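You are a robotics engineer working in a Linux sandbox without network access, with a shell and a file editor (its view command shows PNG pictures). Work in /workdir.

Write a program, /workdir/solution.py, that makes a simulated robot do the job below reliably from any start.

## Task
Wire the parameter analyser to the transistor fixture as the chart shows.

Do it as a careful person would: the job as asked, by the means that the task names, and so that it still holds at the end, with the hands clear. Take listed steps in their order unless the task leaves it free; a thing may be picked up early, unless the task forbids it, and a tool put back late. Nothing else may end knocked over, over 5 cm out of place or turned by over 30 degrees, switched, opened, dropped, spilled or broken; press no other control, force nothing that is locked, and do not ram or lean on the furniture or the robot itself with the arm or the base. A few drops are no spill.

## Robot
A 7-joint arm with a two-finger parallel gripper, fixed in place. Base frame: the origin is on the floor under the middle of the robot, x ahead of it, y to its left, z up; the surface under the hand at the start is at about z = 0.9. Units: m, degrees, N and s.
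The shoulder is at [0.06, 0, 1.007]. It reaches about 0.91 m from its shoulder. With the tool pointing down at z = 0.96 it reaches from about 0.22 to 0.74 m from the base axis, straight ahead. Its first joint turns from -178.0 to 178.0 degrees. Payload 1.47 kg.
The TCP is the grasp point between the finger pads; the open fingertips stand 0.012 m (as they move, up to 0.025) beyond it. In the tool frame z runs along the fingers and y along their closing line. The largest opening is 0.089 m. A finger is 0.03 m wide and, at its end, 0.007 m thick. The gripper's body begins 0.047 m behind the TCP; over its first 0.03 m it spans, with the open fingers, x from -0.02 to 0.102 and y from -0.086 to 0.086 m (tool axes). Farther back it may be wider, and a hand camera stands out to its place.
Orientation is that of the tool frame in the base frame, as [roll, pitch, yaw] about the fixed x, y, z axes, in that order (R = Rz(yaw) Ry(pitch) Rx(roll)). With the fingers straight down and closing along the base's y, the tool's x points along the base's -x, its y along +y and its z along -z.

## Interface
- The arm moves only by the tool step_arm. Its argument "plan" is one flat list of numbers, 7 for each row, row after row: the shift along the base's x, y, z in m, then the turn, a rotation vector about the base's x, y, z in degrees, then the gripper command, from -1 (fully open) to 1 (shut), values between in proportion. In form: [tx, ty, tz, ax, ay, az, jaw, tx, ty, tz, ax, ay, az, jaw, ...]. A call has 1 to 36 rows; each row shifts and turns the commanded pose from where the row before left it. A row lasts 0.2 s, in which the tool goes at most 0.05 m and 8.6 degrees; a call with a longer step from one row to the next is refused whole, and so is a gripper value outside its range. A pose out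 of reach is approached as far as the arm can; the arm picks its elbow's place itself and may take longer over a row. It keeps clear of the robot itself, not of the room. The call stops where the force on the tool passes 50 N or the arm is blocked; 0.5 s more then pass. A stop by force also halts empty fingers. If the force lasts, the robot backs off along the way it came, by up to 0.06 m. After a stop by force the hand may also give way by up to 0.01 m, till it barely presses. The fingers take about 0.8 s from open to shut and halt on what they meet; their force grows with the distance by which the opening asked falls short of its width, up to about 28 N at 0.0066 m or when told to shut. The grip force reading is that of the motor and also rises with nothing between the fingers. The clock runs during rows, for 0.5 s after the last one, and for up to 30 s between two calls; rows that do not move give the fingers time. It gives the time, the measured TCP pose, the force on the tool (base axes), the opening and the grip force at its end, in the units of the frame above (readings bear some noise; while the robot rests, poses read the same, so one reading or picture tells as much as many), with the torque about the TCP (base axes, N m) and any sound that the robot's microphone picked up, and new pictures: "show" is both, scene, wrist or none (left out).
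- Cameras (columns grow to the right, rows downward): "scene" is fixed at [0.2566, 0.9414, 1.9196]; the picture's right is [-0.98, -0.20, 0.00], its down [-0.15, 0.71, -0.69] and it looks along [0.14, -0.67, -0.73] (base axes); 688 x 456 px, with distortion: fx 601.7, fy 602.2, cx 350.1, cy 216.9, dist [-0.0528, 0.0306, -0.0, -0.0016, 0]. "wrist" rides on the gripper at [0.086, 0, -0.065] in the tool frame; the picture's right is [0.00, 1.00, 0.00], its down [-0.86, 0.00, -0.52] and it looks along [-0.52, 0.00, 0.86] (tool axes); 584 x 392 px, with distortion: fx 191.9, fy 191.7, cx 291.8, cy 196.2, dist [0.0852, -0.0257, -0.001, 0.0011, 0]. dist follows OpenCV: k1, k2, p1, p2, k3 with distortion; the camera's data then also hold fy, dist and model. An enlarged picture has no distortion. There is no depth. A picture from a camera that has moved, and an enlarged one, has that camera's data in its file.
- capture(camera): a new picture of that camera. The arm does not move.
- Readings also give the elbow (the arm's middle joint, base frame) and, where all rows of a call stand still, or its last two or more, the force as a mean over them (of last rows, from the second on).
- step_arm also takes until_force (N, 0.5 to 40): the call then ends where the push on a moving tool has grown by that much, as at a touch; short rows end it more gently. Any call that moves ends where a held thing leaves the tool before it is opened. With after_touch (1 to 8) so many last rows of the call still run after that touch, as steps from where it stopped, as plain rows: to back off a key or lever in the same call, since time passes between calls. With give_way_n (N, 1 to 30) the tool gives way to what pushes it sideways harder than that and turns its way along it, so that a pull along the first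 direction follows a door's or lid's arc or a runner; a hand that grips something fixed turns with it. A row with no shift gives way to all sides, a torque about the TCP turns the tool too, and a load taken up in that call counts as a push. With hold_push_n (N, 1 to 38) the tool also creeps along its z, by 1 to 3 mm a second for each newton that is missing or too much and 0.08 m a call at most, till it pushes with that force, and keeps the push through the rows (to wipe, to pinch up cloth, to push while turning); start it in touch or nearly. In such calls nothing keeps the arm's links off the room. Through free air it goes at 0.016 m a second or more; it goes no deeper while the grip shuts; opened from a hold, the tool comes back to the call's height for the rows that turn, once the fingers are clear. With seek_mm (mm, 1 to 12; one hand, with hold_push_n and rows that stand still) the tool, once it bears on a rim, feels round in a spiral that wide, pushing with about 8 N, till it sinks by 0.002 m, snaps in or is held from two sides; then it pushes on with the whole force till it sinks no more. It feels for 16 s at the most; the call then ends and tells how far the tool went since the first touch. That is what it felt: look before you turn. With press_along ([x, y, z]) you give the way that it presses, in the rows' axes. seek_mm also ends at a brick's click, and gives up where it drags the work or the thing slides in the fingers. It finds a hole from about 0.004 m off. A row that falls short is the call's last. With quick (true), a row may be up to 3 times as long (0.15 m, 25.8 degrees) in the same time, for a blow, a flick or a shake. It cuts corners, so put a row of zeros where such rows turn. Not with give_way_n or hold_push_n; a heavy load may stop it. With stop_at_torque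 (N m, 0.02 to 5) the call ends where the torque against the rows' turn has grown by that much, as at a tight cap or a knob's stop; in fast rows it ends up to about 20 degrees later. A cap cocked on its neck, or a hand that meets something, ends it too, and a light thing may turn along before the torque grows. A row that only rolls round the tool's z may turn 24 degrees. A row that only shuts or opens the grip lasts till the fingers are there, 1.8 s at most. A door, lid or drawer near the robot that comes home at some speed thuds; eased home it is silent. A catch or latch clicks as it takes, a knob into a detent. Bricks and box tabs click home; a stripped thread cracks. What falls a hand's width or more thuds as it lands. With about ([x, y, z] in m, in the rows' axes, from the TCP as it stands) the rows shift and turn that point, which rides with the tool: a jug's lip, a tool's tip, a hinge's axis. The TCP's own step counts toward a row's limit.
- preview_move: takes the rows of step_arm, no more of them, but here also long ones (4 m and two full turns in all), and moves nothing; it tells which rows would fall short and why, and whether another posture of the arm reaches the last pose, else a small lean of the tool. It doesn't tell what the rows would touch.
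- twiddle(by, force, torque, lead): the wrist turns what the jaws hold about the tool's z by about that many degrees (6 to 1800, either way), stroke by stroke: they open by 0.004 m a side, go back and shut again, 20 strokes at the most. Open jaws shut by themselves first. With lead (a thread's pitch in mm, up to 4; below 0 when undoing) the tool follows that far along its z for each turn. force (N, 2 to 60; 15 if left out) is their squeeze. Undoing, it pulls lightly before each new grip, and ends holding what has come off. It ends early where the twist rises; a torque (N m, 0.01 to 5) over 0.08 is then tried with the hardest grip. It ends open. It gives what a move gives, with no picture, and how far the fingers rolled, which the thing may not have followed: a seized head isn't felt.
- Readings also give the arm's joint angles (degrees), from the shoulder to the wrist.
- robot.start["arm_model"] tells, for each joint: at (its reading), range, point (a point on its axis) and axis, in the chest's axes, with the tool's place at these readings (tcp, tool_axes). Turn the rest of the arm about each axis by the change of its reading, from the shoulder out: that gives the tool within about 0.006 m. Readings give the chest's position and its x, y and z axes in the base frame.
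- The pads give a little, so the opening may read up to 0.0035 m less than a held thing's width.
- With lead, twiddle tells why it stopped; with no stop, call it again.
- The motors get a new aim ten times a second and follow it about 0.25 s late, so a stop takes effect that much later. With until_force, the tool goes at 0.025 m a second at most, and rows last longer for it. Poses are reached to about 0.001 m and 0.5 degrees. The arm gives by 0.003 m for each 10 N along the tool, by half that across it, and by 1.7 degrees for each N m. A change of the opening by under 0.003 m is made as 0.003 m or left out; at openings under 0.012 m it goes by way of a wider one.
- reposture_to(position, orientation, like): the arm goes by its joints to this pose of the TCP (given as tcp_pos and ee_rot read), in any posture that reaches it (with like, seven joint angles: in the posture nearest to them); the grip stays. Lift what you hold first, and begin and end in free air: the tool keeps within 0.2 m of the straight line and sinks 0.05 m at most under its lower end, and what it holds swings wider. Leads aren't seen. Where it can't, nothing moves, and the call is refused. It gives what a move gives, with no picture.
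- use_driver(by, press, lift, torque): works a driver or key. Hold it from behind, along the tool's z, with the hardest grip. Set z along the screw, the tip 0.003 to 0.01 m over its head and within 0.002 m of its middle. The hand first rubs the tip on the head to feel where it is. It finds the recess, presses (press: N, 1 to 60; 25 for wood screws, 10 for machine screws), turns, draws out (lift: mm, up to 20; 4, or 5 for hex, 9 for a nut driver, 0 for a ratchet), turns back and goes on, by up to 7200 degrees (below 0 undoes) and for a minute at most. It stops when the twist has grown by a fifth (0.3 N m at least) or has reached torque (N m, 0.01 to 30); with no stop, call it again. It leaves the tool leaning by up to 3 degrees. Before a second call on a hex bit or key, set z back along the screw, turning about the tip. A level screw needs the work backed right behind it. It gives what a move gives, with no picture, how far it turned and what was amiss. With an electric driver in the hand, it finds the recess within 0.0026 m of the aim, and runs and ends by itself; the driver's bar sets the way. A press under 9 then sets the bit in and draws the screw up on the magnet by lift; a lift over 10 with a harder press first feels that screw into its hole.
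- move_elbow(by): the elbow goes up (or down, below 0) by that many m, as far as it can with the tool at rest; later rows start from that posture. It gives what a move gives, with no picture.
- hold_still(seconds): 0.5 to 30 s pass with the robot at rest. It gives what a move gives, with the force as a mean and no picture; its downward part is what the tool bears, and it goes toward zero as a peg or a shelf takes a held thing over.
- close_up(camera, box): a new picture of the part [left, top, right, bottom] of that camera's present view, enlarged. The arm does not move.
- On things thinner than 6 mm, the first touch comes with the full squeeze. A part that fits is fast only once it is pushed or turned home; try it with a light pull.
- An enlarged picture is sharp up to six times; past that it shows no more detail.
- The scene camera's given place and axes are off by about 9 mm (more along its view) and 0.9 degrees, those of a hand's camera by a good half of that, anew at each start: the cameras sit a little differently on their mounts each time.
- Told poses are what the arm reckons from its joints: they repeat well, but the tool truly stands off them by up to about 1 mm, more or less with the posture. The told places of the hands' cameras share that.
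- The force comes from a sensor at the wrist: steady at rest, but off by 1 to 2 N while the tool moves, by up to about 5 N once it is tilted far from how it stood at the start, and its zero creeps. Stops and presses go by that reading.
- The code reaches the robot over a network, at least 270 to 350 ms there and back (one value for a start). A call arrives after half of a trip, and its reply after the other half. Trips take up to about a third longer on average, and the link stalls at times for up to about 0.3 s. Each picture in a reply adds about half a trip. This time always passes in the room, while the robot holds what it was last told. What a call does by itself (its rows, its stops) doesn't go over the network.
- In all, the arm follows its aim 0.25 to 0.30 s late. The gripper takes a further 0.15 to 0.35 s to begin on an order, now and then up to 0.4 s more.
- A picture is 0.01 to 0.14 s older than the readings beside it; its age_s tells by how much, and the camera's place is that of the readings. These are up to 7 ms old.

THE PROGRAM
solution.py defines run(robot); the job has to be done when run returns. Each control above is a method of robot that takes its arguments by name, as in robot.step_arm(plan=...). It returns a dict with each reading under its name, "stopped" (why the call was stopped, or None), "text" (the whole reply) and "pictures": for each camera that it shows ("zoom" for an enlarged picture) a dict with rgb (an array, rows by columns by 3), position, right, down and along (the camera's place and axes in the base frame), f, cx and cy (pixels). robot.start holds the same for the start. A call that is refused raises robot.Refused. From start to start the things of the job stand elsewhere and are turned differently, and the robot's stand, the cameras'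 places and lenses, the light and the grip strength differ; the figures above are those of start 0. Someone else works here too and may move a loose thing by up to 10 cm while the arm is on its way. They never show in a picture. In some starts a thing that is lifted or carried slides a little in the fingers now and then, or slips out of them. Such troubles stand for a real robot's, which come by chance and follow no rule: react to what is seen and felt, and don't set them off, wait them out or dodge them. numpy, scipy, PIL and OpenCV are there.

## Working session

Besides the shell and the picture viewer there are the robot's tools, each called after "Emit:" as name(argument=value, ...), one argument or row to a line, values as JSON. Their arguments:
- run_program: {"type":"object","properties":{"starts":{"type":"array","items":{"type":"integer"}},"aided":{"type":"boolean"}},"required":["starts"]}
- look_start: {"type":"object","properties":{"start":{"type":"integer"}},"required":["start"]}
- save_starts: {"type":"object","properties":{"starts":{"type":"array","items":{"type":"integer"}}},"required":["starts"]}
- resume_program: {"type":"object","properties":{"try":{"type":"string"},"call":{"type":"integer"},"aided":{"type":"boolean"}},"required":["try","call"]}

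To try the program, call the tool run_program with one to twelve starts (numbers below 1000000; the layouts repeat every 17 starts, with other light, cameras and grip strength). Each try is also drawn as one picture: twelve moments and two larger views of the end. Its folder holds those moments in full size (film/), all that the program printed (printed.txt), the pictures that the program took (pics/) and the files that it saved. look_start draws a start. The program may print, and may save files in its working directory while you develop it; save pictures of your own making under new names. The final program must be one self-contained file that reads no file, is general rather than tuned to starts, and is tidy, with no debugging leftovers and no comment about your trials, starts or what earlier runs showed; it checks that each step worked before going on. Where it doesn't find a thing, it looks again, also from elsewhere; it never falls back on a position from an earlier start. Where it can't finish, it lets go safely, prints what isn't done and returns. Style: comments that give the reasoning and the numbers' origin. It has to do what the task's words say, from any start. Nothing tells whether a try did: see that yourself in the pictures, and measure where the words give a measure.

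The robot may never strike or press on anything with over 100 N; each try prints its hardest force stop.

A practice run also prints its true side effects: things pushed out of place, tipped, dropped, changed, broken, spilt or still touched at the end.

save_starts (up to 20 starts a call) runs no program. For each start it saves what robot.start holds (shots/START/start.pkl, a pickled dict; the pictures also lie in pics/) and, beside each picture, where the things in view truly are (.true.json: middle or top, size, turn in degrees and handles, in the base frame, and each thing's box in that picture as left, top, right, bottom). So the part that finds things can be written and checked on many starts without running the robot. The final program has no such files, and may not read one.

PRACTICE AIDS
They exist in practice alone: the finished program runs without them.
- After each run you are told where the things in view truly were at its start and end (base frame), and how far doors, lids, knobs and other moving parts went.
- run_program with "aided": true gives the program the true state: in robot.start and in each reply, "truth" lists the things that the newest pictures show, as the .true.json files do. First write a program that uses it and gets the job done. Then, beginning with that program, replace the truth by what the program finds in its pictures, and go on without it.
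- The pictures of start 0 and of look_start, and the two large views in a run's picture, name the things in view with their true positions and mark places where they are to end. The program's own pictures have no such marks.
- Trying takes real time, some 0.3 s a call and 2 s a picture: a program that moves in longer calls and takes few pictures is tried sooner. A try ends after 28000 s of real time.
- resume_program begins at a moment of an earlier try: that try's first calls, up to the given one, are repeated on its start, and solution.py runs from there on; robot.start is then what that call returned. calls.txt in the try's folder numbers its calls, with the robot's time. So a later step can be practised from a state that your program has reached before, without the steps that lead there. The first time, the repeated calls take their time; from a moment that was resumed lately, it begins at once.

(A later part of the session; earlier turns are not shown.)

```bash
cd /workdir; cat src/d_bench.py src/e_plugs.py
```

```text
# ---------------------------------------------------------------- the bench

NOMINAL_TABLE = 0.9
# The hand camera sees the whole bench from here: distance from the base axis, height over the table.
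OVERVIEW_REACH, OVERVIEW_HEIGHT = 0.42, 0.46
# The elbow-up posture with a straight wrist, apart from the first joint.
EASY_POSTURE = [-30, 0, 100, 0, 80, 0]
# A plug in its socket, with the first bend of its cord.
STANDING_HEIGHT = 0.05


class Bench:
    """What is known of the work place."""

    def __init__(self, arm):
        self.arm = arm
        self.chain = Chain(arm.robot.start)
        self.table = NOMINAL_TABLE
        self.azimuth = 0.0
        self.boxes = []

    @property
    def ahead(self):
        return heading(self.azimuth)

    @property
    def left(self):
        return heading(self.azimuth + 90)

    def high_pose(self, azimuth, aside=0.0):
        place = self.ahead * OVERVIEW_REACH + self.left * aside + UP * (self.table + OVERVIEW_HEIGHT)
        return camera_pose(place, azimuth, 0)

    def go_over(self):
        """Take the hand to where it overlooks the bench."""
        pose = self.high_pose(self.azimuth)
        if not self.arm.reposture(*pose, [self.azimuth, *EASY_POSTURE]):
            self.arm.move(pose)

    def face(self, point, azimuth, tilt, distance):
        """Aim the hand camera at a point."""
        self.arm.move(camera_pose(point - distance * lean(azimuth, tilt)[:, 2], azimuth, tilt))

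    def hidden(self, view, points):
        """Which of these points the view can't see for the fingers or the boxes."""
        solids = [view.tcp + block_points(block, 1.0) @ view.tool_axes.T
                  for block in hand_blocks(self.arm.width)[:11]]
        if points[0, 0, 2] < self.table + 0.03:
            solids += [np.vstack([box.corners(), box.corners() - UP * box.height]) for box in self.boxes]
            solids += [box.socket(index) + block_points((-0.009, 0.009, -0.009, 0.009, 0, STANDING_HEIGHT), 1.0)
                       for box in self.boxes for index in box.plugged]
        # Outlines are drawn in an ideal camera, where edges stay straight.
        size, focal = 1400, 350.0

        def ideal(places):
            local = (places - view.place) @ view.axes
            return local[..., :2] / np.maximum(local[..., 2:], 0.005) * focal + size / 2

        cover = np.zeros((size, size), np.uint8)
        for solid in solids:
            cv2.fillConvexPoly(cover, cv2.convexHull(np.int32(np.rint(ideal(solid)))), 1)
        pixels = np.float32(ideal(points))
        return cv2.remap(cv2.dilate(cover, np.ones((3, 3))), pixels[..., 0], pixels[..., 1], cv2.INTER_NEAREST) > 0

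    def survey(self):
        """Find the boxes, then fit them and the camera's mount to views from several sides."""
        arm = self.arm
        # Shut fingers hide the least.
        arm.grip(0.012)
        for self.azimuth in (0, 45, -45, 90, -90, 20, -20):
            self.go_over()
            view = arm.look()
            self.boxes = boxes_in(view, self.table)
            if self.boxes:
                break
        else:
            raise Trouble("the analyser and the fixture were not found")
        self.azimuth = azimuth_of(sum(heading(box.azimuth) for box in self.boxes))
        sightings = sightings_in(view, self.boxes, 0.005)
        analyser, fixture = self.boxes
        portraits = []
        # Turning the hand about two different axes tells the camera's offset from the boxes' places.
        for box, swing, tilt in ((analyser, 0, 0), (analyser, 70, 20), (analyser, 150, -55),
                                 (fixture, 0, 0), (fixture, -70, 20), (fixture, -150, -55)):
            self.face(box.point(-0.02, 0.0), self.azimuth + swing, tilt, 0.26)
            view = arm.look_at(box.corners() if tilt == 0 else box.socket([-0.7, SOCKETS - 0.3]))
            sightings += sightings_in(view, self.boxes, 0.010)
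            arm.mount = adjust(sightings, self.boxes, arm.mount, True)
            if tilt == 0:
                portraits.append(view.picture)
            elif tilt < 0:
                self.go_over()
        for box, picture in zip(self.boxes, portraits):
            box.portrait = View(picture, arm.mount).sample(box.top_grid(box.pose, 0.0, PORTRAIT_CELL))[0]
        # The sockets' discs stand half a millimetre proud of the tops.
        self.table = min(box.centre[2] - box.height for box in self.boxes) - 0.0005
        log('mount', arm.mount.tolist()); log('boxes', [x.pose.tolist() for x in self.boxes], 'table', self.table, 'az', self.azimuth)

    def follow_boxes(self, view):
        """Boxes are loose. Measure anew any that this view shows out of place; True if there was one."""
        moved = False
        for box in self.boxes:
            pose, score = box.match(view, 0.002, 0.006, [-1, 0, 1])
            if score > 0.4 and np.linalg.norm(pose[:2] - box.pose[:2]) < 0.0015 and abs(pose[3] - box.pose[3]) < 0.7:
                continue
            far_pose, far_score = box.match(view, 0.003, 0.12, np.arange(-36, 37, 3))
            self.measure(box, far_pose if far_score > score + 0.05 else pose)
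            moved = True
        return moved

    def measure(self, box, guess):
        """Measure a box from close above, where it stands within 1 cm and 3 degrees of the guess."""
        known, box.pose = box.pose, guess
        self.face(box.point(-0.02, 0.0), self.azimuth, 0, 0.28)
        view = self.arm.look_at(box.corners())
        box.pose, score = box.match(view, 0.001, 0.01, np.arange(-3, 3.1, 0.5))
        if score < 0.45:
            box.pose = known
            raise Trouble(f"the {box.name} was not found again")
        adjust(sightings_in(view, self.boxes, 0.005), self.boxes, self.arm.mount, False)
        log('measured', box.name, box.pose, score)


# ---------------------------------------------------------------- finding plugs

# A plug along its pin, from its middle: the relief's end, the body's two ends, the pin's tip.
RELIEF_END, BODY_REAR, BODY_FRONT, PIN_TIP = -0.026, -0.0155, 0.0135, 0.028
PLUG_WIDTH, CORD_WIDTH = 0.013, 0.0036
# Hues (degrees) of the insulation, with the grey table as white, and how far each may stray.
HUES = {"red": (2, 13), "orange": (25, 13), "yellow": (52, 16), "green": (137, 35), "blue": (212, 25)}
COLOURS = (*HUES, "black", "white")


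class Plug:
    """A plug that lies flat: its middle, the azimuth of its pin, and how well it matched."""

    def __init__(self, colour, centre, azimuth, score):
        self.colour, self.centre, self.azimuth, self.score = colour, centre, azimuth, score

    def point(self, along):
        return self.centre + along * heading(self.azimuth)

    def top(self):
        """Points of its upper side, for keeping the fingers off it."""
        across = heading(self.azimuth + 90) * PLUG_WIDTH / 2
        body = [self.point(along) + side * across for along in np.linspace(BODY_REAR, BODY_FRONT, 7) for side in (-1, 0, 1)]
        ends = [self.point(along) for along in (RELIEF_END, -0.021, 0.02, PIN_TIP)]
        return np.vstack([np.array(body) + UP * PLUG_WIDTH / 2, np.array(ends) + UP * 0.003])


def hue_and_chroma(tone):
    """These two stay as they are under a white highlight."""
    x = tone[..., 0] - (tone[..., 1] + tone[..., 2]) / 2
    y = (tone[..., 1] - tone[..., 2]) * np.sqrt(3) / 2
    return np.degrees(np.arctan2(y, x)), np.hypot(x, y)


def ramp(values, zero_at, one_at):
    return np.clip((values - zero_at) / (one_at - zero_at), 0, 1)


class Patch:
    """A level patch as seen from above, pieced from views; tone is the colour over the table's."""

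    def __init__(self, views, grid, hidden):
        self.grid = grid
        self.cell = float(np.linalg.norm(grid[0, 1] - grid[0, 0]))
        self.azimuth = azimuth_of(grid[0, 0] - grid[1, 0])
        self.tone = np.ones(grid.shape, np.float32)
        self.seen = np.zeros(grid.shape[:2], bool)
        for view in views:
            colours, seen = view.sample(grid)
            seen &= ~hidden(view, grid)
            if seen.sum() > 100:
                # Each picture has its own exposure. The table is most of its lighter half.
                light = colours[seen & (colours.sum(-1) >= np.median(colours[seen].sum(-1)))]
                self.tone[seen] = colours[seen] / np.percentile(light, 30, axis=0)
                self.seen |= seen
        # The table's own shading and glare: a median over 5 cm, more than any plug covers.
        coarse = cv2.resize(self.tone, None, fx=self.cell / 0.004, fy=self.cell / 0.004, interpolation=cv2.INTER_AREA)
        coarse = cv2.medianBlur(np.uint8(np.clip(coarse * 150, 0, 255)), 13)
        self.ground = cv2.resize(np.float32(coarse) / 150, grid.shape[1::-1], interpolation=cv2.INTER_LINEAR)

    def paint(self, colour):
        """How much each cell has this colour: 1 on a lead, 0 on the table."""
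        tone = cv2.GaussianBlur(self.tone, (0, 0), max(0.0005 / self.cell, 0.5))
        hue, chroma = hue_and_chroma(tone)
        saturation = chroma / tone.max(-1).clip(0.45)
        grey = ramp(saturation, 0.3, 0.18)
        if colour in HUES:
            middle, spread = HUES[colour]
            amount = ramp(np.abs(wrap(hue - middle)), spread, 0.6 * spread) * ramp(saturation, 0.15, 0.38)
        elif colour == "black":
            amount = grey * ramp(tone.mean(-1) / self.ground.mean(-1).clip(0.6), 0.78, 0.55)
        else:
            # White is only a seventh lighter than the table and a little warmer; the shadow
            # round it counts against the surroundings and so helps.
            step = tone - self.ground
            amount = grey * np.clip((step.mean(-1) + step[..., 0] - step[..., 2] - 0.04) / 0.18, -0.1, 1)
        return np.float32(amount * self.seen)

    def anything(self):
        """How much each cell is covered by a lead of whatever colour."""
        return np.max([self.paint(colour) for colour in COLOURS], axis=0)


def plug_filter(cell, angle, blur):
    """Weights that sum to about 1 on a plug's paint; angle is the pin's, from the patch's top."""
    reach = int(0.044 / cell)
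    down, right = cell * np.mgrid[-reach:reach + 1, -reach:reach + 1]
    c, s = np.cos(np.radians(angle)), np.sin(np.radians(angle))
    along, aside = -down * c - right * s, np.abs(down * s - right * c)
    half = PLUG_WIDTH / 2

    def zone(rear, front, inner, outer):
        inside = np.minimum(np.minimum(along - rear, front - along), np.minimum(aside - inner, outer - aside))
        weights = np.clip(inside / cell + 0.5, 0, 1)
        return weights / weights.sum()

    body = zone(BODY_REAR, BODY_FRONT, -1, half) * 0.75
    # The relief and the cord share the body's colour and the pin doesn't: that tells the ends apart.
    cord = zone(RELIEF_END - 0.012, BODY_REAR, -1, 0.0025) * 0.25
    flanks = zone(BODY_REAR, BODY_FRONT, half + blur, half + blur + 0.004) * 0.7
    nose = zone(BODY_FRONT + blur, BODY_FRONT + blur + 0.008, -1, half) * 0.25
    shoulders = zone(BODY_REAR - blur - 0.008, BODY_REAR - blur, 0.0045, half + 0.003) * 0.2
    return np.float32(body + cord - flanks - nose - shoulders)


def find_plugs(patch, colour, blur, least=0.42):
    """The plugs of this colour in a patch, best first. blur is the doubt about their outline."""
    paint = patch.paint(colour)
    best, angles = np.full(paint.shape, -1.0), np.zeros(paint.shape)
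    for angle in range(0, 360, 10):
        score = cv2.filter2D(paint, -1, plug_filter(patch.cell, angle, blur), borderType=cv2.BORDER_CONSTANT)
        angles[score > best] = angle
        best = np.maximum(best, score)
    # A real plug lies on the light table, unlike a key of the keyboard.
    best *= ramp(patch.ground.mean(-1), 0.5, 0.65)
    # It also has a cord, unlike a stripe of floor tape. Gaps where other cords cross are bridged.
    pieces, _ = ndimage.label(ndimage.maximum_filter(paint > 0.3, 2 * int(0.003 / patch.cell) + 1), np.ones((3, 3)))
    tops = np.argwhere((best == ndimage.maximum_filter(best, int(0.025 / patch.cell))) & (best > least))
    plugs = []
    margin, slack = int(0.044 / patch.cell), int(np.ceil(0.003 / patch.cell))
    padded = np.pad(paint, margin + slack)
    for row, column in tops:
        window = padded[row:row + 2 * (margin + slack) + 1, column:column + 2 * (margin + slack) + 1]
        fits = [(peak(cv2.matchTemplate(window, plug_filter(patch.cell, angle, blur), cv2.TM_CCORR)), angle)
                for angle in angles[row, column] + np.arange(-9, 9.1, 1.5)]
        (down, right, _), angle = max(fits, key=lambda fit: fit[0][2])
        centre = grid_point(patch.grid, row + down - slack, column + right - slack)
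        extent = np.linalg.norm(patch.grid[pieces == pieces[row, column]] - centre, axis=1).max()
        score = best[row, column] * (1.0 if extent > 0.05 else 0.8)
        plugs.append(Plug(colour, centre, wrap(patch.azimuth + angle), float(score)))
    return sorted(plugs, key=lambda plug: -plug.score)


def find_cord(patch, colour):
    """Points on the middle line of this colour's cord where it runs fairly straight, and its azimuths."""
    paint = patch.paint(colour)
    half_width = cv2.distanceTransform(np.uint8(paint > 0.45), cv2.DIST_L2, 5) * patch.cell
    smooth = cv2.GaussianBlur(paint, (0, 0), 0.001 / patch.cell)
    # Squared, the gradients on a cord's two flanks agree; their mean gives its direction.
    square = (cv2.Sobel(smooth, -1, 1, 0) + 1j * cv2.Sobel(smooth, -1, 0, 1)) ** 2
    mean = ndimage.gaussian_filter(square, 0.006 / patch.cell)
    straight = np.abs(mean) > 0.8 * ndimage.gaussian_filter(np.abs(square), 0.006 / patch.cell)
    widest = ndimage.maximum_filter(half_width, 2 * int(0.003 / patch.cell) + 1)
    middle = straight & (half_width > 0.001) & (half_width > widest - 0.5 * patch.cell) & (widest < 0.0032)
    # Short pieces are glints or grain.
    pieces, count = ndimage.label(ndimage.maximum_filter(middle, 2 * int(0.003 / patch.cell) + 1), np.ones((3, 3)))
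    spans = [0.0] + [np.hypot(a.stop - a.start, b.stop - b.start) * patch.cell for a, b in ndimage.find_objects(pieces)]
    middle &= np.array(spans)[pieces] > 0.03
    return patch.grid[middle], patch.azimuth - np.degrees(np.angle(mean[middle])) / 2
```

```bash
cd /workdir; cat src/f_handle.py
```

```text
# ---------------------------------------------------------------- handling leads on the table

# The hand takes a lying plug leaning this far toward its pin. Turned by a right angle, it then
# leans 40 degrees the other way with the pin down, and the cord leaves freely beside the fingers.
PICK_TILT = 50
# The finger corner that is lowest in that lean, and the place along the plug where it goes.
FINGER_CORNER, CORNER_ALONG = np.array([-0.015, 0.0, 0.024]), -0.010
# What the opening reads with a plug gripped squarely, with one gripped anyhow, and with a cord.
SQUARE_HOLD, ANY_HOLD, CORD_HOLD = (0.0115, 0.0142), (0.010, 0.03), (0.0012, 0.0045)


class Grasp:
    """A way to take what lies at a point of the table: the hand leans by tilt toward the azimuth,
    is rolled about that direction, and sets its lowest corner down this far along from the point."""

    def __init__(self, point, azimuth, tilt=PICK_TILT, roll=0, opening=0.022, along=CORNER_ALONG):
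        self.point, self.azimuth, self.tilt, self.roll = point, azimuth, tilt, roll
        self.opening, self.along = opening, along

    def pose(self, height=0.0, point=None, swing=0.0):
        """The tool's pose at this height over the grasp, or over another point and swung round."""
        way = heading(self.azimuth + swing)
        axes = turn(way, self.roll) @ lean(self.azimuth + swing, self.tilt)
        # Rolled, one finger's outer edge meets the table first.
        height += (self.opening / 2 + 0.007) * abs(np.sin(np.radians(self.roll)))
        return (self.point if point is None else point) + self.along * way + UP * height - axes @ FINGER_CORNER, axes

    def meets(self, points, margin=0.0015):
        """Which of these points lie in the fingers or between them."""
        place, axes = self.pose()
        x, y, z = np.abs((points - place) @ axes[:, 0]), np.abs((points - place) @ axes[:, 1]), (points - place) @ axes[:, 2]
        return np.any([(x < wide + margin) & (y < outer + margin) & (z < end + margin)
                       for _, wide, _, outer, _, end in hand_blocks(self.opening)[:2]], axis=0)


class Handler(Bench):
    """Finds leads on the table, takes them up and lays them down."""

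    def __init__(self, arm):
        super().__init__(arm)
        self.map = None
        self.bad_places = []

    def on_table(self, point):
        return np.r_[point[:2], self.table]

    def room(self, points):
        """Level distance from the nearer box."""
        return np.min([box.outside(points) for box in self.boxes], axis=0)

    def clearance(self, pose, opening):
        """How far the hand in this pose keeps from the boxes and the plugs that stand in them."""
        points = pose[0] + np.vstack([block_points(block, 0.01) for block in hand_blocks(opening)]) @ pose[1].T
        gaps = []
        for box in self.boxes:
            over = box.local(points)[:, 2]
            gaps.append(np.maximum(box.outside(points), over).min())
            for index in box.plugged:
                aside = np.linalg.norm((points - box.socket(index))[:, :2], axis=1)
                gaps.append(np.maximum(aside - 0.009, over - STANDING_HEIGHT).min())
        return min(gaps)

    def can_go(self, *poses):
        return self.chain.strain(self.arm.joints, poses, self.table) < 1

    def stage(self, *poses):
        """Take, high over the bench, the posture from which these poses go best; True if there is one."""
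        start = self.high_pose(azimuth_of(poses[0][1][:, 0]))
        strain, joints = self.chain.best_posture([start, *poses], self.table)
        log('strain', strain)
        return strain < 1 and self.arm.reposture(*start, joints)

    def withdraw(self):
        """Let go and lift the hand clear of everything."""
        arm = self.arm
        if arm.opening == 0.0:
            arm.grip(arm.width + 0.011)
        arm.shift(UP * max(self.table + 0.24 - arm.place[2], 0.0))

    def persist(self, step, attempts):
        """Repeat a step until it goes through; True if it did."""
        for _ in range(attempts):
            try:
                step()
                return True
            except Trouble as trouble:
                log('TROUBLE', trouble)
                self.withdraw()
        return False

    # -------- looking

    def overlook(self, side, aside=0.0):
        """From above: check the boxes, and map the table with a sharper picture of one side."""
        self.arm.opening = 0.012
        self.go_over()
        self.arm.move(self.high_pose(self.azimuth, aside))
        view = self.arm.look()
        if self.follow_boxes(view):
            self.arm.move(self.high_pose(self.azimuth, aside))
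            view = self.arm.look()
        level = UP * (self.table + PLUG_WIDTH / 2)
        half = [self.ahead * ahead + self.left * left * side + level for ahead in (0.24, 0.72) for left in (-0.1, 0.58)]
        grid = level_grid(self.ahead * 0.5 + level, self.azimuth, 0.32, 0.62, 0.0015)
        self.map = Patch([view, self.arm.look_at(half)], grid, self.hidden)

    def look_down(self, point, azimuth, half, then=()):
        """The table round a point from close above, in a posture that suits the poses to come; or None."""
        point = self.on_table(point) + UP * 0.008
        for toward, tilt, after in ((azimuth, 0, then), (azimuth, 0, ()), (self.azimuth, 0, ()), (self.azimuth, 25, ())):
            pose = camera_pose(point - max(0.21, 2.2 * half) * lean(toward, tilt)[:, 2], toward, tilt)
            if self.clearance(pose, 0.012) > 0.015 and self.stage(pose, *after) and self.arm.move(pose):
                grid = level_grid(point, toward, half, 1.45 * half, half / 120)
                return Patch([self.arm.look_at(grid[::len(grid) - 1, ::grid.shape[1] - 1])], grid, self.hidden)
        return None

    def locate(self, colour, side, then=lambda plug: ()):
        """A lying plug of this colour (or None), by choice on this side, seen from close by, and its neighbours."""
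        for look, aside in ((side, 0.0), (-side, 0.0), (side, 0.2 * side), (-side, -0.2 * side)):
            self.overlook(look, aside)
            plugs = [plug for plug in find_plugs(self.map, colour, 0.002) if plug.score > 0.53 and self.room(plug.centre) < 0.45]
            log('rough', [(p.centre, round(p.azimuth, 1), round(p.score, 2)) for p in plugs[:4]])
            # A stretch of cord scores about 0.5 and a plug over 0.7.
            for rough in sorted(plugs, key=lambda plug: -min(plug.score, 0.75) - 0.15 * side * (plug.centre @ self.left))[:3]:
                patch = self.look_down(rough.centre, rough.azimuth, 0.06, then(rough))
                found = find_plugs(patch, colour, 0.0007, 0.62) if patch else []
                log('close', [(p.centre, round(p.azimuth, 1), round(p.score, 2)) for p in found[:2]])
                if found:
                    others = [plug for other in COLOURS for plug in find_plugs(patch, other, 0.0007, 0.62)
                              if np.linalg.norm(plug.centre - found[0].centre) > 0.008]
                    log('others', [(p.colour, p.centre, round(p.azimuth, 1), round(p.score, 2)) for p in others])
                    return found[0], others
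                self.withdraw()
        return None, []

    # -------- taking

    def feasible(self, grasp, others, then=()):
        tops = [np.c_[plug.top()[:, :2], np.minimum(plug.top()[:, 2], self.table + PLUG_WIDTH)] for plug in others]
        return (self.clearance(grasp.pose(), grasp.opening) > 0.005 and not any(grasp.meets(top).any() for top in tops)
                and self.can_go(grasp.pose(0.07), grasp.pose(), *then))

    def plug_grasps(self, plug, firm):
        """Grasps of a plug, best first. One that lies skew to the fingers squares itself as they shut.
        A firm grasp is good for plugging in; the others hold less, but do to move the plug."""
        skews = (0, 10, -10, 20, -20, 30, -30)
        choices = (product([0], [PICK_TILT], [0], skews) if firm
                   else product((0, 180), (PICK_TILT, 30, 15, 0), (0, 10, -10, 15, -15, 20, -20), skews))
        for flip, tilt, roll, skew in sorted(choices, key=lambda c: c[0] / 180 - c[1] / 60 + abs(c[2]) / 4 + abs(c[3]) / 10):
            for opening in (0.022, 0.019):
                yield Grasp(self.on_table(plug.centre), plug.azimuth + flip + skew, tilt, roll, opening + 0.0004 * abs(skew))

    def cord_grasp(self, colour, near, allowed=lambda points: True):
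        """A pinch of this colour's cord, as near to a point as there is room for the fingers."""
        self.go_over()
        patch = self.look_down(near, self.azimuth, 0.11)
        if not patch:
            raise Trouble(f"the {colour} cord is out of reach")
        points, azimuths = find_cord(patch, colour)
        own = patch.paint(colour) > 0.2
        foreign = patch.grid[(patch.anything() > 0.6) & ~ndimage.maximum_filter(own, 5)]
        choices = []
        for point, azimuth in list(zip(points[allowed(points) & (self.room(points) > 0.02)], azimuths[allowed(points) & (self.room(points) > 0.02)]))[::6]:
            for flip in (0, 180):
                grasp = Grasp(self.on_table(point), azimuth + flip, 0, 0, 0.013, FINGER_CORNER[0])
                # Another cord under the fingertips would hold them off the table.
                clutter = grasp.meets(foreign).sum() * patch.cell ** 2 if len(foreign) else 0.0
                failed = sum(np.linalg.norm(point - place) < 0.02 for place in self.bad_places)
                choices.append((np.linalg.norm((point - near)[:2]) + min(clutter, 4e-5) * 3000 + 0.1 * failed
                                + abs(wrap(grasp.azimuth - self.azimuth)) * 1e-4, grasp))
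        for cost, grasp in sorted(choices, key=lambda choice: choice[0]):
            if self.feasible(grasp, []):
                log('cord grasp', grasp.point, grasp.azimuth, 'cost', cost, len(choices))
                return grasp
        raise Trouble(f"there is no room to pinch the {colour} cord")

    def take(self, grasp, hold):
        """Feel for the table, shut the fingers and check the opening; gives the view at that moment."""
        arm = self.arm
        log('take', grasp.point, 'az', round(grasp.azimuth), 'tilt', grasp.tilt, 'roll', grasp.roll, 'open', grasp.opening)
        arm.opening = grasp.opening
        if arm.move(grasp.pose(0.07), grasp.pose(0.022)):
            arm.move(grasp.pose(-0.005), step=0.003, until_force=3)
        landed = (arm.tcp - grasp.pose()[0])[2]
        log('landed', round(landed * 1000, 1))
        # On a neighbouring cord the fingers still reach the plug; on a plug they don't.
        if landed < 0.007:
            arm.shift(UP * 0.0007)
            arm.grip(0.0, show="wrist")
            if arm.width > hold[1] and landed < 0.003 and hold is not CORD_HOLD:
                # A cord that lies close beside the plug came along: grip over it.
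                arm.grip(grasp.opening)
                arm.shift(UP * CORD_WIDTH)
                arm.grip(0.0, show="wrist")
            log('width', arm.width)
            if hold[0] < arm.width < hold[1]:
                return View(arm.reply["pictures"]["wrist"], arm.mount)
        self.bad_places.append(grasp.point)
        raise Trouble("the fingers did not get hold of the lead")

    def carry(self, *poses, step=0.025):
        """Move with a lead in the fingers."""
        if not self.arm.move(*poses, step=step) or self.arm.width < CORD_HOLD[0]:
            raise Trouble("the lead slipped out" if self.arm.width < CORD_HOLD[0] else "the arm was stopped")

    def lay_down(self, grasp, point, swing=0.0):
        """Set the held lead down at a point, or short of it where its cord comes taut."""
        arm = self.arm
        over, down = grasp.pose(0.03, point, swing), grasp.pose(-0.003, point, swing)
        if not arm.move(over, step=0.005, until_force=6):
            log('taut', arm.force)
            arm.shift((arm.place - over[0]) / max(np.linalg.norm(arm.place - over[0]), 0.01) * [0.01, 0.01, 0])
        arm.shift(UP * (down[0] - arm.place)[2], step=0.004, until_force=2.5)
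        self.withdraw()

    # -------- making room

    def free_place(self, plug, azimuth, room):
        """The least cluttered place for a plug nearby, this far from the boxes, toward its cord's side."""
        grid, cell = self.map.grid, self.map.cell
        down, right = cell * np.mgrid[-30:31, -30:31]
        c, s = np.cos(np.radians(azimuth - self.map.azimuth)), np.sin(np.radians(azimuth - self.map.azimuth))
        window = np.float32((np.abs(down * c + right * s) < 0.035) & (np.abs(down * s - right * c) < 0.02))
        cover = np.maximum(self.map.anything(), 0.3 * ~self.map.seen)
        clutter = cv2.filter2D(np.float32(cover), -1, window / window.sum())
        way = self.on_table(plug.centre) - grid * [1, 1, 0] - UP * self.table
        distance = np.linalg.norm(way, axis=-1)
        # The table is known to lie in front of the boxes; going toward the cord keeps that slack.
        in_front = np.any([(np.abs(box.local(grid)[..., 1]) < BOX_HALF_WIDTH + 0.04) & (box.local(grid)[..., 0] < 0)
                           for box in self.boxes], axis=0)
        allowed = in_front & (self.room(grid) > room) & (self.room(grid) < 0.25) & (distance > 0.04)
        cost = 3 * clutter + distance + (way @ heading(plug.azimuth) < 0.35 * distance) * 0.15 + 10 * ~allowed
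        return self.on_table(grid[np.unravel_index(np.argmin(cost), cost.shape)])

    def relocate(self, plug, others, room=0.1):
        """Move a plug to where the hand can take it firmly: by its body, or else by its cord."""
        # With the pin toward the robot the hand would have to lean in from beyond its reach.
        relative = wrap(plug.azimuth - self.azimuth)
        swing = np.clip(relative, -95, 95) - relative
        place = self.free_place(plug, plug.azimuth + swing, room)
        failures = sum(np.linalg.norm(self.on_table(plug.centre) - bad) < 0.012 for bad in self.bad_places)
        log('relocate to', place, 'swing', swing, 'failures', failures)
        for grasp in self.plug_grasps(plug, False) if failures % 2 == 0 else ():
            if self.feasible(grasp, others, [grasp.pose(0.03, place, swing)]):
                self.take(grasp, ANY_HOLD)
                self.carry(grasp.pose(0.006), grasp.pose(0.025, grasp.point + 0.2 * (place - grasp.point), 0.2 * swing), step=0.01)
                return self.lay_down(grasp, place, swing)
        self.withdraw()
        self.bad_places.append(self.on_table(plug.centre))
        grasp = self.cord_grasp(plug.colour, plug.point(-0.06), lambda points: np.linalg.norm(points - plug.centre, axis=1) > 0.045)
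        self.take(grasp, CORD_HOLD)
        self.carry(grasp.pose(0.03))
        # The plug trails behind the pinch, so go on past the place by that much.
        way = (place - grasp.point) / np.linalg.norm(place - grasp.point)
        end = place + way * min(np.linalg.norm(grasp.point - plug.centre), 0.06)
        self.lay_down(grasp, end if 0.07 < self.room(end) < 0.27 else place)

    def haul(self, colour):
        """Draw a lead into the open by its cord, when its plug lies on a box or hangs off the table."""
        points = find_cord(self.map, colour)[0]
        middle = self.on_table(sum(box.point(-BOX_FRONT - 0.16, 0.0) for box in self.boxes) / 2)
        points = points[(self.room(points) > 0.03) & (np.linalg.norm(points - middle, axis=1) < 0.4)]
        if not len(points):
            raise Trouble(f"the {colour} lead was not found")
        grasp = self.cord_grasp(colour, points[np.argmin(np.linalg.norm(points - middle, axis=1))])
        self.take(grasp, CORD_HOLD)
        # Lifting the bight takes up the cord from both sides; it stops where a seated end holds.
        self.arm.move(grasp.pose(0.3, middle), step=0.005, until_force=5)
        self.lay_down(grasp, middle)
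```

```bash
cd /workdir; cat src/g_wire.py
```

```text
# ---------------------------------------------------------------- plugging in

# Where the pin's tip stands in the tool frame after a firm grasp, and how deep it goes when seated.
USUAL_TIP, SEATED_DEPTH = np.array([0.0125, 0.0, 0.0495]), 0.0135
# A plug that runs true clicks home at 10 to 19 N. From about 34 N it slides in the fingers, and the
# bent arm would drive them onto the box; so a plug that resists is gripped anew, not forced.
PUSH_LIMITS = (19, 22, 26)
# The arm yields about half a millimetre for each newton; a little less is safe to correct by.
YIELD = np.array([0.00025, 0.00025, 0.00045])


class Wirer(Handler):
    """Takes plugs to their sockets."""

    def route(self, box, index, azimuth, tip):
        """Poses that bring a plug, taken at this azimuth, from the front to just over its socket."""
        # Twenty degrees off square keep the last joint off its stop.
        axes = lean(box.azimuth + (160 if wrap(azimuth - self.azimuth) > 0 else -160), PICK_TILT - 90)
        over = box.socket(index) - axes @ tip
        return [(over + UP * 0.07 - heading(box.azimuth) * 0.12, axes), (over + UP * 0.07, axes), (over + UP * 0.025, axes)]

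    def push(self, zero, limit, blind):
        """Push down step by step: 'seated', 'missed' (the pin bears on the top) or 'stuck'."""
        arm = self.arm
        arm.heard, square = "", arm.axes
        arm.shift(-UP * 0.022, step=0.003, until_force=2)
        touch, record, result = arm.tcp[2], [], "stuck"
        for _ in range(16):
            # The arm bends under the push. Following the side force and undoing the turn keep the pin square.
            bent = Rotation.from_matrix(square @ arm.tool_axes.T).as_rotvec(degrees=True)
            arm.send([np.r_[(arm.force - zero) * YIELD * [1, 1, 0] - UP * 0.0025, 0.8 * bent]])
            force, sunk = (arm.force - zero)[2], touch - arm.tcp[2]
            record.append(f"{sunk * 1000:.1f}:{force:.1f}({np.hypot(*(arm.force - zero)[:2]):.0f},{np.linalg.norm(bent):.1f})")
            # In its socket the pin sinks over 4 mm before the force reaches 10 N.
            if "snap" in arm.heard or (blind and force > 10 and sunk < 0.0025):
                result = "seated" if "snap" in arm.heard else "missed"
                break
            if force > limit or sunk > SEATED_DEPTH + 0.006 or arm.width < SQUARE_HOLD[0]:
                break
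        log('push', result, 'touch', round(touch, 4), *record)
        # Take the strain out of the arm, short of pulling at the plug.
        for _ in range(1 if result == "missed" else 2):
            arm.move((arm.place + (arm.force - zero - UP * 2) * YIELD, square), step=0.01)
        return result

    def probe(self, start, axes, along):
        """Feel for the socket. Between the pads the plug can be out of place only along the hand."""
        for offset in (0, 0.003, -0.003, 0.006, -0.006, 0.009, -0.009):
            self.carry((start + along * offset, axes))
            zero = self.arm.force
            result = self.push(zero, PUSH_LIMITS[0], True)
            if result != "missed":
                break
            self.carry((start + along * offset, axes))
        return result, zero

    def insert(self, grasp, tip, box, index):
        """Seat the held plug in its socket and leave it there; if it won't go, lay it back."""
        arm = self.arm
        route = self.route(box, index, grasp.azimuth, tip)
        self.carry(grasp.pose(0.04), *route[:2])
        socket, axes = box.socket(index), arm.axes
        result = "blocked"
        # A touch on the way down means that another lead has come along.
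        if arm.move((route[2][0] - UP * 0.011, axes), step=0.005, until_force=5) and arm.width < SQUARE_HOLD[1]:
            view = arm.look_at([socket + step * heading(box.azimuth + way) + UP * height
                                for step, height in ((0.032, 0), (0, 0.045)) for way in range(0, 360, 90)])
            seen, score = spot_socket(view, socket, 0.004)
            across = axes[:, 1]
            along = np.cross(across, UP)
            along *= np.sign(along @ heading(box.azimuth))
            log('hover score', round(score, 2), 'off', round((seen - socket) @ along * 1000, 1), round((seen - socket) @ across * 1000, 1))
            # This slanting view is exact across the hand only, and a cord may hang in it.
            socket = socket + across * ((seen - socket) @ across) * (score > 0.7)
            start = arm.place + socket + UP * 0.008 - view.tcp - view.tool_axes @ tip
            result, zero = self.probe(start, axes, along)
            for limit in PUSH_LIMITS[1:]:
                if result == "stuck" and arm.width > SQUARE_HOLD[0]:
                    # Let go, the plug stands up straight in its socket.
                    arm.look_at(socket + UP * np.array([[-0.008], [0.05]]))
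                    arm.grip(0.021)
                    arm.move((socket - UP * (SEATED_DEPTH - 0.005) - axes @ USUAL_TIP, axes), step=0.005)
                    arm.grip(0.0)
                    result = self.push(zero, limit, False)
        if result == "seated":
            arm.grip(0.024)
            arm.move((arm.place - axes[:, 2] * 0.05, axes), (arm.place - axes[:, 2] * 0.11 + UP * 0.09, axes))
            return
        arm.look_at(socket + UP * np.array([[-0.008], [0.05]]))
        if result == "stuck":
            self.stir(socket, axes, box)
        self.carry(route[2], step=0.005)
        self.carry(route[1], route[0], grasp.pose(0.05))
        self.lay_down(grasp, grasp.point)
        raise Trouble(f"the plug did not go into the {box.name}: {result}")

    def stir(self, socket, axes, box):
        """A cord over the socket keeps a plug from seating: brush it away with the pin, both ways."""
        over = socket + UP * 0.003 - axes @ USUAL_TIP
        self.carry((over, axes), step=0.005)
        for way in (0.022, -0.035):
            self.arm.move((over + heading(box.azimuth) * way, axes), step=0.005, until_force=4)

    def connect(self, colour, box, index):
        """One attempt to get one of this lead's plugs into a socket, or at least nearer to that."""
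        def onward(grasp):
            return [grasp.pose(0.04), *self.route(box, index, grasp.azimuth, USUAL_TIP)]

        def foreseen(plug):
            grasp = next(self.plug_grasps(plug, True))
            return [grasp.pose(), *onward(grasp)]

        plug, others = self.locate(colour, 1 if box is self.boxes[0] else -1, foreseen)
        if not plug:
            return self.haul(colour)
        tried = any(np.linalg.norm(self.on_table(plug.centre) - place) < 0.012 for place in self.bad_places)
        grasp = next((g for g in self.plug_grasps(plug, True) if not tried and self.feasible(g, others, onward(g))), None)
        if not grasp:
            return self.relocate(plug, others)
        view = self.take(grasp, SQUARE_HOLD)
        tip = grasp.point + PIN_TIP * heading(grasp.azimuth) + UP * PLUG_WIDTH / 2
        tip = (tip - view.tcp) @ view.tool_axes * [1, 0, 1]
        log('tip', tip * 1000)
        self.insert(grasp, tip, box, index)
        box.plugged[index] = colour

    def wire(self, ends):
        """Make these connections (colour, box, socket); one that resists waits for the next round."""
        for _ in range(3):
            for colour, box, index in ends:
                for _ in range(6):
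                    if index in box.plugged:
                        break
                    log('=====', colour, box.name, index)
                    try:
                        self.connect(colour, box, index)
                    except Trouble as trouble:
                        log('TROUBLE', trouble)
                        self.withdraw()

    def stands(self, view, box, index, colour):
        """Whether a view from the front shows a plug of this colour upright in a socket."""
        ahead, left = heading(box.azimuth), heading(box.azimuth + 90)
        face = (box.socket(index) - ahead * PLUG_WIDTH / 2 + UP * np.linspace(0.003, 0.026, 24)[:, None, None]
                + left * np.linspace(-0.004, 0.004, 9)[:, None])
        table = level_grid(self.on_table(box.point(-BOX_FRONT - 0.01, 0.0)), box.azimuth, 0.004, BOX_HALF_WIDTH, 0.004)
        tone = view.sample(face)[0] / np.median(view.sample(table)[0], axis=(0, 1))
        hue, chroma = hue_and_chroma(tone)
        coloured = chroma > 0.3 * tone.max(-1).clip(0.45)
        if colour in HUES:
            right = coloured & (np.abs(wrap(hue - HUES[colour][0])) < HUES[colour][1])
        else:
            right = ~coloured & ((tone.mean(-1) < 0.55) if colour == "black" else (tone.mean(-1) > 0.9))
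        bare = spot_socket(view, box.socket(index), 0.002)[1]
        log('stands', box.name, index, colour, round(right.mean(), 2), round(bare, 2), np.median(tone, axis=(0, 1)))
        # A box's top can pass for white or blue, but then its socket shows too.
        return right.mean() > 0.4 and bare < 0.7

    def inspect(self, box):
        """The sockets in which the plug is no longer seen; cords may hide one, so look from three sides."""
        doubtful = dict(box.plugged)
        self.go_over()
        for aside in (0.0, 0.1, -0.1):
            if doubtful:
                self.arm.move(camera_pose(box.point(-0.22, aside) + UP * 0.24, box.azimuth, 28))
                view = self.arm.look_at(np.vstack([box.corners(), self.on_table(box.point(-BOX_FRONT - 0.02, 0.0))]))
                doubtful = {index: colour for index, colour in doubtful.items() if not self.stands(view, box, index, colour)}
        return list(doubtful)
```

```bash
cd /workdir; cat src/h_free.py src/j_main.py src/dev.py e_main.py e_res.py
```

```text
# ---------------------------------------------------------------- a cord that is caught under a box

# The boxes stand on four low feet, this far in from the corners. A cord that runs behind a front
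# foot can't be drawn out, since its plug is thicker than the gap under the box. So the box is
# tipped on its rear feet and slid back until its front feet have stepped over the cord.
FOOT_INSET = 0.02
FOOT_ASIDE = BOX_HALF_WIDTH - FOOT_INSET
WHEELBASE = BOX_BACK - FOOT_INSET
# Tipped by this many degrees, a box rests on its rear edge too. Then it slides without jerks.
STEP_TILT = 15
# The handle is a plug in the middle socket, held high on its body at this place between the pads.
HANDLE_HEIGHT, HANDLE_PAD = 0.023, np.array([0.0, 0.0, 0.012])
# Lift alone would take about what a seated plug holds, 14 N. So the pads face nearly fore and aft,
# and add a tipping moment by turning ahead of the box by the plug's play in its socket (degrees).
HANDLE_SWING, HANDLE_LEAN, HANDLE_PLAY = 60, 30, 6
# A box of 34 N slides under 20 N; much more means that it has met something.
MOST_DRAG = 30


class Freer(Wirer):
    """Frees a lead that is caught under a box. side is +1 for the left and -1 for the right."""

    def plugs_beside(self, box, side):
        """The plugs on the table at this side of a box, best first."""
        self.go_over()
        patch = self.look_down(box.point(-0.03, side * (BOX_HALF_WIDTH + 0.05)), self.azimuth, 0.11)
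        plugs = [plug for colour in COLOURS for plug in find_plugs(patch, colour, 0.001, 0.55)] if patch else []
        log('beside', [(p.colour, box.local(p.centre)[:2], round(p.azimuth, 1), round(p.score, 2)) for p in plugs])
        return sorted(plugs, key=lambda plug: -plug.score)

    def caught_plug(self, box, side):
        """A plug at this side of a box whose cord runs under the box, or None."""
        for plug in self.plugs_beside(box, side):
            if (box.local(plug.centre)[0] > -BOX_FRONT and box.outside(plug.centre) > 0.012
                    and min(box.outside(plug.point(along)) for along in (-0.06, -0.1, -0.14)) < -0.005):
                return plug
        return None

    def track(self, box, shift):
        """Measure a box from the hand that holds it, after that has moved by this much."""
        view = self.arm.look()
        box.pose[:3] += shift
        guess = box.pose.copy()
        # The plug swivels in its socket, so the hand doesn't know how the box has turned.
        for swing in (0, 6, -6, 12, -12):
            box.pose = guess + [0, 0, 0, swing, 0]
            sightings = [seen for seen in sightings_in(view, self.boxes, 0.008) if self.boxes[seen[1]] is box]
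            if len(sightings) > 1:
                adjust(sightings, self.boxes, self.arm.mount, False)
                return
        box.pose = guess
        log('unseen')

    def slide(self, box, side, goal, tilt):
        """Slide a box to a goal pose by the plug in its middle socket, tipped by this much."""
        arm, level = self.arm, box.centre[2]
        back, left = heading(box.azimuth), heading(box.azimuth + 90)
        square = lean(box.azimuth + side * HANDLE_SWING, HANDLE_LEAN)
        across_pads = side * heading(box.azimuth + side * HANDLE_SWING)
        handle = box.centre + UP * HANDLE_HEIGHT

        def arc(angle, height):
            """How tipping moves a point at this height over the sockets."""
            lever = UP * (box.height + height) - back * WHEELBASE
            return turn(left, angle) @ lever - lever

        def hand(point, angle=0.0, lead=0.0):
            """The tool's pose on a handle that would be at this point if the box stood flat."""
            axes = turn(left, angle) @ turn(across_pads, lead) @ square
            return point + arc(angle, HANDLE_HEIGHT) - axes @ HANDLE_PAD, axes

        def held():
            return arm.tcp + arm.tool_axes @ HANDLE_PAD

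        def tipped():
            return np.degrees(max(box.centre[2] - level, 0.0) / WHEELBASE) * (tilt > 0)

        approach = [hand(handle - square[:, 2] * 0.06 + UP * 0.07), hand(handle - square[:, 2] * 0.06)]
        if not self.stage(*approach, hand(handle), hand(goal[:3] + UP * HANDLE_HEIGHT, tilt)):
            raise Trouble(f"the {box.name} is out of reach")
        arm.opening = 0.032
        if not (arm.move(*approach) and arm.move(hand(handle), step=0.005, until_force=6)):
            raise Trouble(f"the way to the {box.name} is blocked")
        zero, arm.heard = arm.force, ""
        arm.grip(0.0)
        last, aim = held(), handle.copy()
        log('handle', arm.width, (arm.force - zero).round(1))
        try:
            if not ANY_HOLD[0] < arm.width < ANY_HOLD[1]:
                raise Trouble(f"the plug in the {box.name} was not gripped")
            if tilt:
                # The arm gives a few millimetres under the load.
                aim += back * 0.003 + UP * 0.002
                arm.move(hand(aim, 0, HANDLE_PLAY), hand(aim, tilt / 2, HANDLE_PLAY), hand(aim, tilt, HANDLE_PLAY / 2), step=0.0015)
            for _ in range(30):
                self.track(box, held() - last)
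                last, load = held(), zero - arm.force
                missing = (goal[:3] - box.centre + arc(tipped(), 0.0)) * [1, 1, 0]
                log('go', 'miss', (missing[:2] * 1000).round(1), 'tipped', round(tipped(), 1), 'hand', round((last - handle)[2] * 1000, 1), 'yaw', round(box.azimuth - goal[3], 1),
                    'load', load.round(1), 'w', arm.width, arm.heard)
                if "pop" in arm.heard or np.linalg.norm(load) > MOST_DRAG:
                    raise Trouble("the plug came out" if "pop" in arm.heard else f"the {box.name} is stuck")
                if tipped() < 0.35 * tilt:
                    raise Trouble(f"the {box.name} did not tip")
                if missing @ back * np.sign((goal[:3] - handle) @ back) < 0.003:
                    return
                if tilt:
                    # On its rear feet the box steers like a trailer that is pushed by its drawbar.
                    steer = -1.5 * WHEELBASE * np.radians(goal[3] - box.azimuth) / max(missing @ back, 0.015)
                    aim += min(missing @ back, 0.006) * (heading(box.azimuth) + heading(box.azimuth + 90) * np.clip(steer, -0.6, 0.6))
                else:
                    aim += missing * min(0.012 / np.linalg.norm(missing), 1)
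                arm.move(hand(aim, tilt, HANDLE_PLAY / 2 * (tilt > 0)), step=0.003)
            raise Trouble(f"the {box.name} did not get there")
        finally:
            # However far the box has come, set it down there and take the strain out of the arm.
            angle = tipped()
            box.pose[:3] -= arc(angle, 0.0)
            aim = held() - arc(angle, HANDLE_HEIGHT)
            arm.move(hand(aim, angle / 2), hand(aim), step=0.002)
            for _ in range(3):
                log('ease', (arm.force - zero).round(1), arm.heard)
                if np.linalg.norm(arm.force - zero) > 4:
                    arm.shift((arm.force - zero) * YIELD)
            arm.grip(0.032)
            arm.move((arm.place - square[:, 2] * 0.06, square), (arm.place - square[:, 2] * 0.06 + UP * 0.08, square))
            self.overlook(side)
            self.measure(box, box.pose)

    def lies_in_front(self, box, colour):
        """Whether this cord is seen to pass in front of a box's left and of its right front foot."""
        self.go_over()
        self.face(self.on_table(box.point(-BOX_FRONT, 0.0)), self.azimuth, 25, 0.3)
        grid = level_grid(self.on_table(box.point(-BOX_FRONT - 0.05, 0.0)) + UP * 0.002, box.azimuth, 0.05, BOX_HALF_WIDTH + 0.02, 0.0008)
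        patch = Patch([self.arm.look_at(grid[::len(grid) - 1, ::grid.shape[1] - 1])], grid, lambda view, points: box.outside(points) < 0.001)
        found = (patch.paint(colour) > 0.4).any(axis=0)
        across = box.local(grid[0])[:, 1]
        shares = np.array([found[np.abs(across - side * FOOT_ASIDE) < 0.02].mean() for side in (1, -1)])
        log('in front', shares)
        return shares > 0.7

    def step_over(self, box, side, plug, handle):
        """Step a box back over the cord of this plug and slide it home again; True if the cord is free."""
        home = box.pose.copy()
        # A lead lies nearly straight. Each foot goes so far that its line shows in front of the box.
        near, far = box.local(np.array([plug.centre, plug.point(-0.3)]))
        line = near[0] + (np.array([FOOT_ASIDE, -FOOT_ASIDE]) - near[1]) * (far[0] - near[0]) / (far[1] - near[1])
        steps = np.clip(line + BOX_FRONT + 0.008, 0.02, 0.09)

        def move_box(steps, tilt):
            goal = home + np.r_[heading(home[3]) * steps.mean(), np.degrees((steps[1] - steps[0]) / (2 * FOOT_ASIDE)), 0]
            log('===== slide', steps, tilt)
            self.wire([handle])
            if handle[2] in box.plugged:
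                self.slide(box, side, goal, tilt)

        feet = np.array([FOOT_ASIDE, -FOOT_ASIDE])
        for _ in range(4):
            # A box that stops short may have gone far enough, so the cord decides.
            self.persist(lambda: move_box(steps, STEP_TILT), 1)
            clear = self.lies_in_front(box, plug.colour)
            if clear.all():
                break
            steps = (box.point(0.0, feet) - box.point(0.0, feet, home)) @ heading(home[3]) + np.where(clear, 0.006, 0.018)
        # On the way home the feet push the cord ahead of them; going a little too far leaves it in the open.
        for back in (-0.015, 0.015):
            self.persist(lambda: move_box(np.full(2, back), 0), 3)
        return clear.all()

    def free_leads(self, ends):
        """Free any lead that runs under a box from its outer side; gives the colours that stay caught."""
        caught = []
        for box, side in zip(self.boxes, (1, -1)):
            plug = self.caught_plug(box, side)
            if plug and not self.step_over(box, side, plug, next(end for end in ends if end[1:] == (box, SOCKETS // 2))):
                caught.append(plug.colour)
        return caught


# ---------------------------------------------------------------- the job

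def wire_as_charted(worker):
    """Do the job; gives the connections (colour, box, socket) that are still open."""
    worker.survey()
    analyser, fixture = worker.boxes
    chart = read_chart(worker)
    log('CHART', chart)
    # The cords hang toward the other box, so each box is filled from that side and no cord crosses a bare socket.
    ends = ([(colour, fixture, socket) for colour, _, socket in sorted(chart, key=lambda row: row[2])]
            + [(colour, analyser, socket) for colour, socket, _ in sorted(chart, key=lambda row: -row[1])])
    caught = worker.free_leads(ends)
    for _ in range(3):
        worker.wire([end for end in ends if end[0] not in caught])
        worker.overlook(1)
        lost = [(box, index) for box in worker.boxes for index in worker.inspect(box)]
        for box, index in lost:
            del box.plugged[index]
        if not lost:
            break
    return [(colour, box, index) for colour, box, index in ends if index not in box.plugged]


def run(robot):
    worker = Freer(Arm(robot))
    try:
        missing = [f"the {colour} lead is not in the {box.name}'s socket {index + 1} from the left"
                   for colour, box, index in wire_as_charted(worker)]
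    except (Trouble, robot.Refused) as trouble:
        missing = [f"the wiring is unfinished, because {trouble}"]
    worker.withdraw()
    worker.go_over()
    print("Not done: " + "; ".join(missing) if missing else "All seven leads are wired as the chart shows.")


# ---- dev only
_LOG = open('log.txt', 'w')
def log(*a):
    print(*a, file=_LOG, flush=True)
_CALLS = [0]
class _Proxy:
    def __init__(s, robot): s.r = robot; s.start = robot.start; s.Refused = robot.Refused
    def __getattr__(s, name):
        f = getattr(s.r, name)
        def call(**kw):
            _CALLS[0] += 1
            try: r = f(**kw)
            except s.r.Refused as e:
                log('   .', _CALLS[0], name, 'REFUSED', e); raise
            if 'tcp_pos' in r and name not in ('capture', 'close_up'):
                extra=[l for l in r['text'].split('\n') if l.split(':')[0] not in ('t','tcp_pos','ee_rot','wrist_force','moment','gripper_width','grip_force','joint angles','elbow','chest position','chest axes','mean force') and 'joints allow' not in l and not l.startswith('stopped') and 'picture' not in l]
                log('   .', _CALLS[0], name[:4], r['t'], r['tcp_pos'], 'F', r['wrist_force'], 'w', r['gripper_width'], 'q', [int(v) for v in r['joint angles']], (r['stopped'] or '')[:60], *extra, '[pic]' if r.get('pictures') else '')
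            else: log('   .', _CALLS[0], name, kw.get('camera'))
            return r
        return call
np.set_printoptions(precision=4, suppress=True, linewidth=200)
def scene_zoom(w, point, half=150):
    v = View(w.arm.robot.start['pictures']['scene']); u = v.project(point); H, W = v.rgb.shape[:2]; hv = half * H / W
    x = np.clip(u[0], half, W - half); y = np.clip(u[1], hv, H - hv)
    w.arm.robot.close_up(camera='scene', box=[int(x - half), int(y - hv), int(x + half), int(y + hv)])
import traceback
_run=run
_fl=Freer.free_leads
def _free(self,ends):
    for box in self.boxes:
        box.plugged={i:c for c,b,i in ends if b is box}
        self.inspect(box); box.plugged={}
    log('bare inspection done')
    return _fl(self,ends)
Freer.free_leads=_free
def run(robot):
    try: _run(_Proxy(robot))
    except Exception: log(traceback.format_exc()); print('EXC')
import re,ast
def restore(robot,name):
    t=open('/workdir/runs/'+name+'/log.txt').read()
    import pickle
    st=pickle.load(open('/workdir/shots/0/start.pkl','rb'))
    p=_Proxy(robot); p.start=dict(robot.start)
    for k in ('arm_model',): p.start.setdefault(k,st[k])
    if 'wrist' not in (p.start.get('pictures') or {}): p.start['pictures']=dict(wrist=robot.capture(camera='wrist')['pictures']['wrist'],scene=robot.capture(camera='scene')['pictures']['scene'])
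    w=Worker(Arm(p)); w.arm.mount=np.array(ast.literal_eval(re.search(r'mount (\[.*\])',t).group(1)))
    m=re.search(r'boxes (\[\[.*\]\]) table (\S+) az (\S+)',t); b=ast.literal_eval(m.group(1)); w.table=float(m.group(2)); w.azimuth=float(m.group(3))
    w.boxes=[Box('analyser',.07,b[0]),Box('fixture',.055,b[1])]
    log('mount',w.arm.mount.tolist()); log('boxes',[x.pose.tolist() for x in w.boxes],'table',w.table,'az',w.azimuth)
    return w
```

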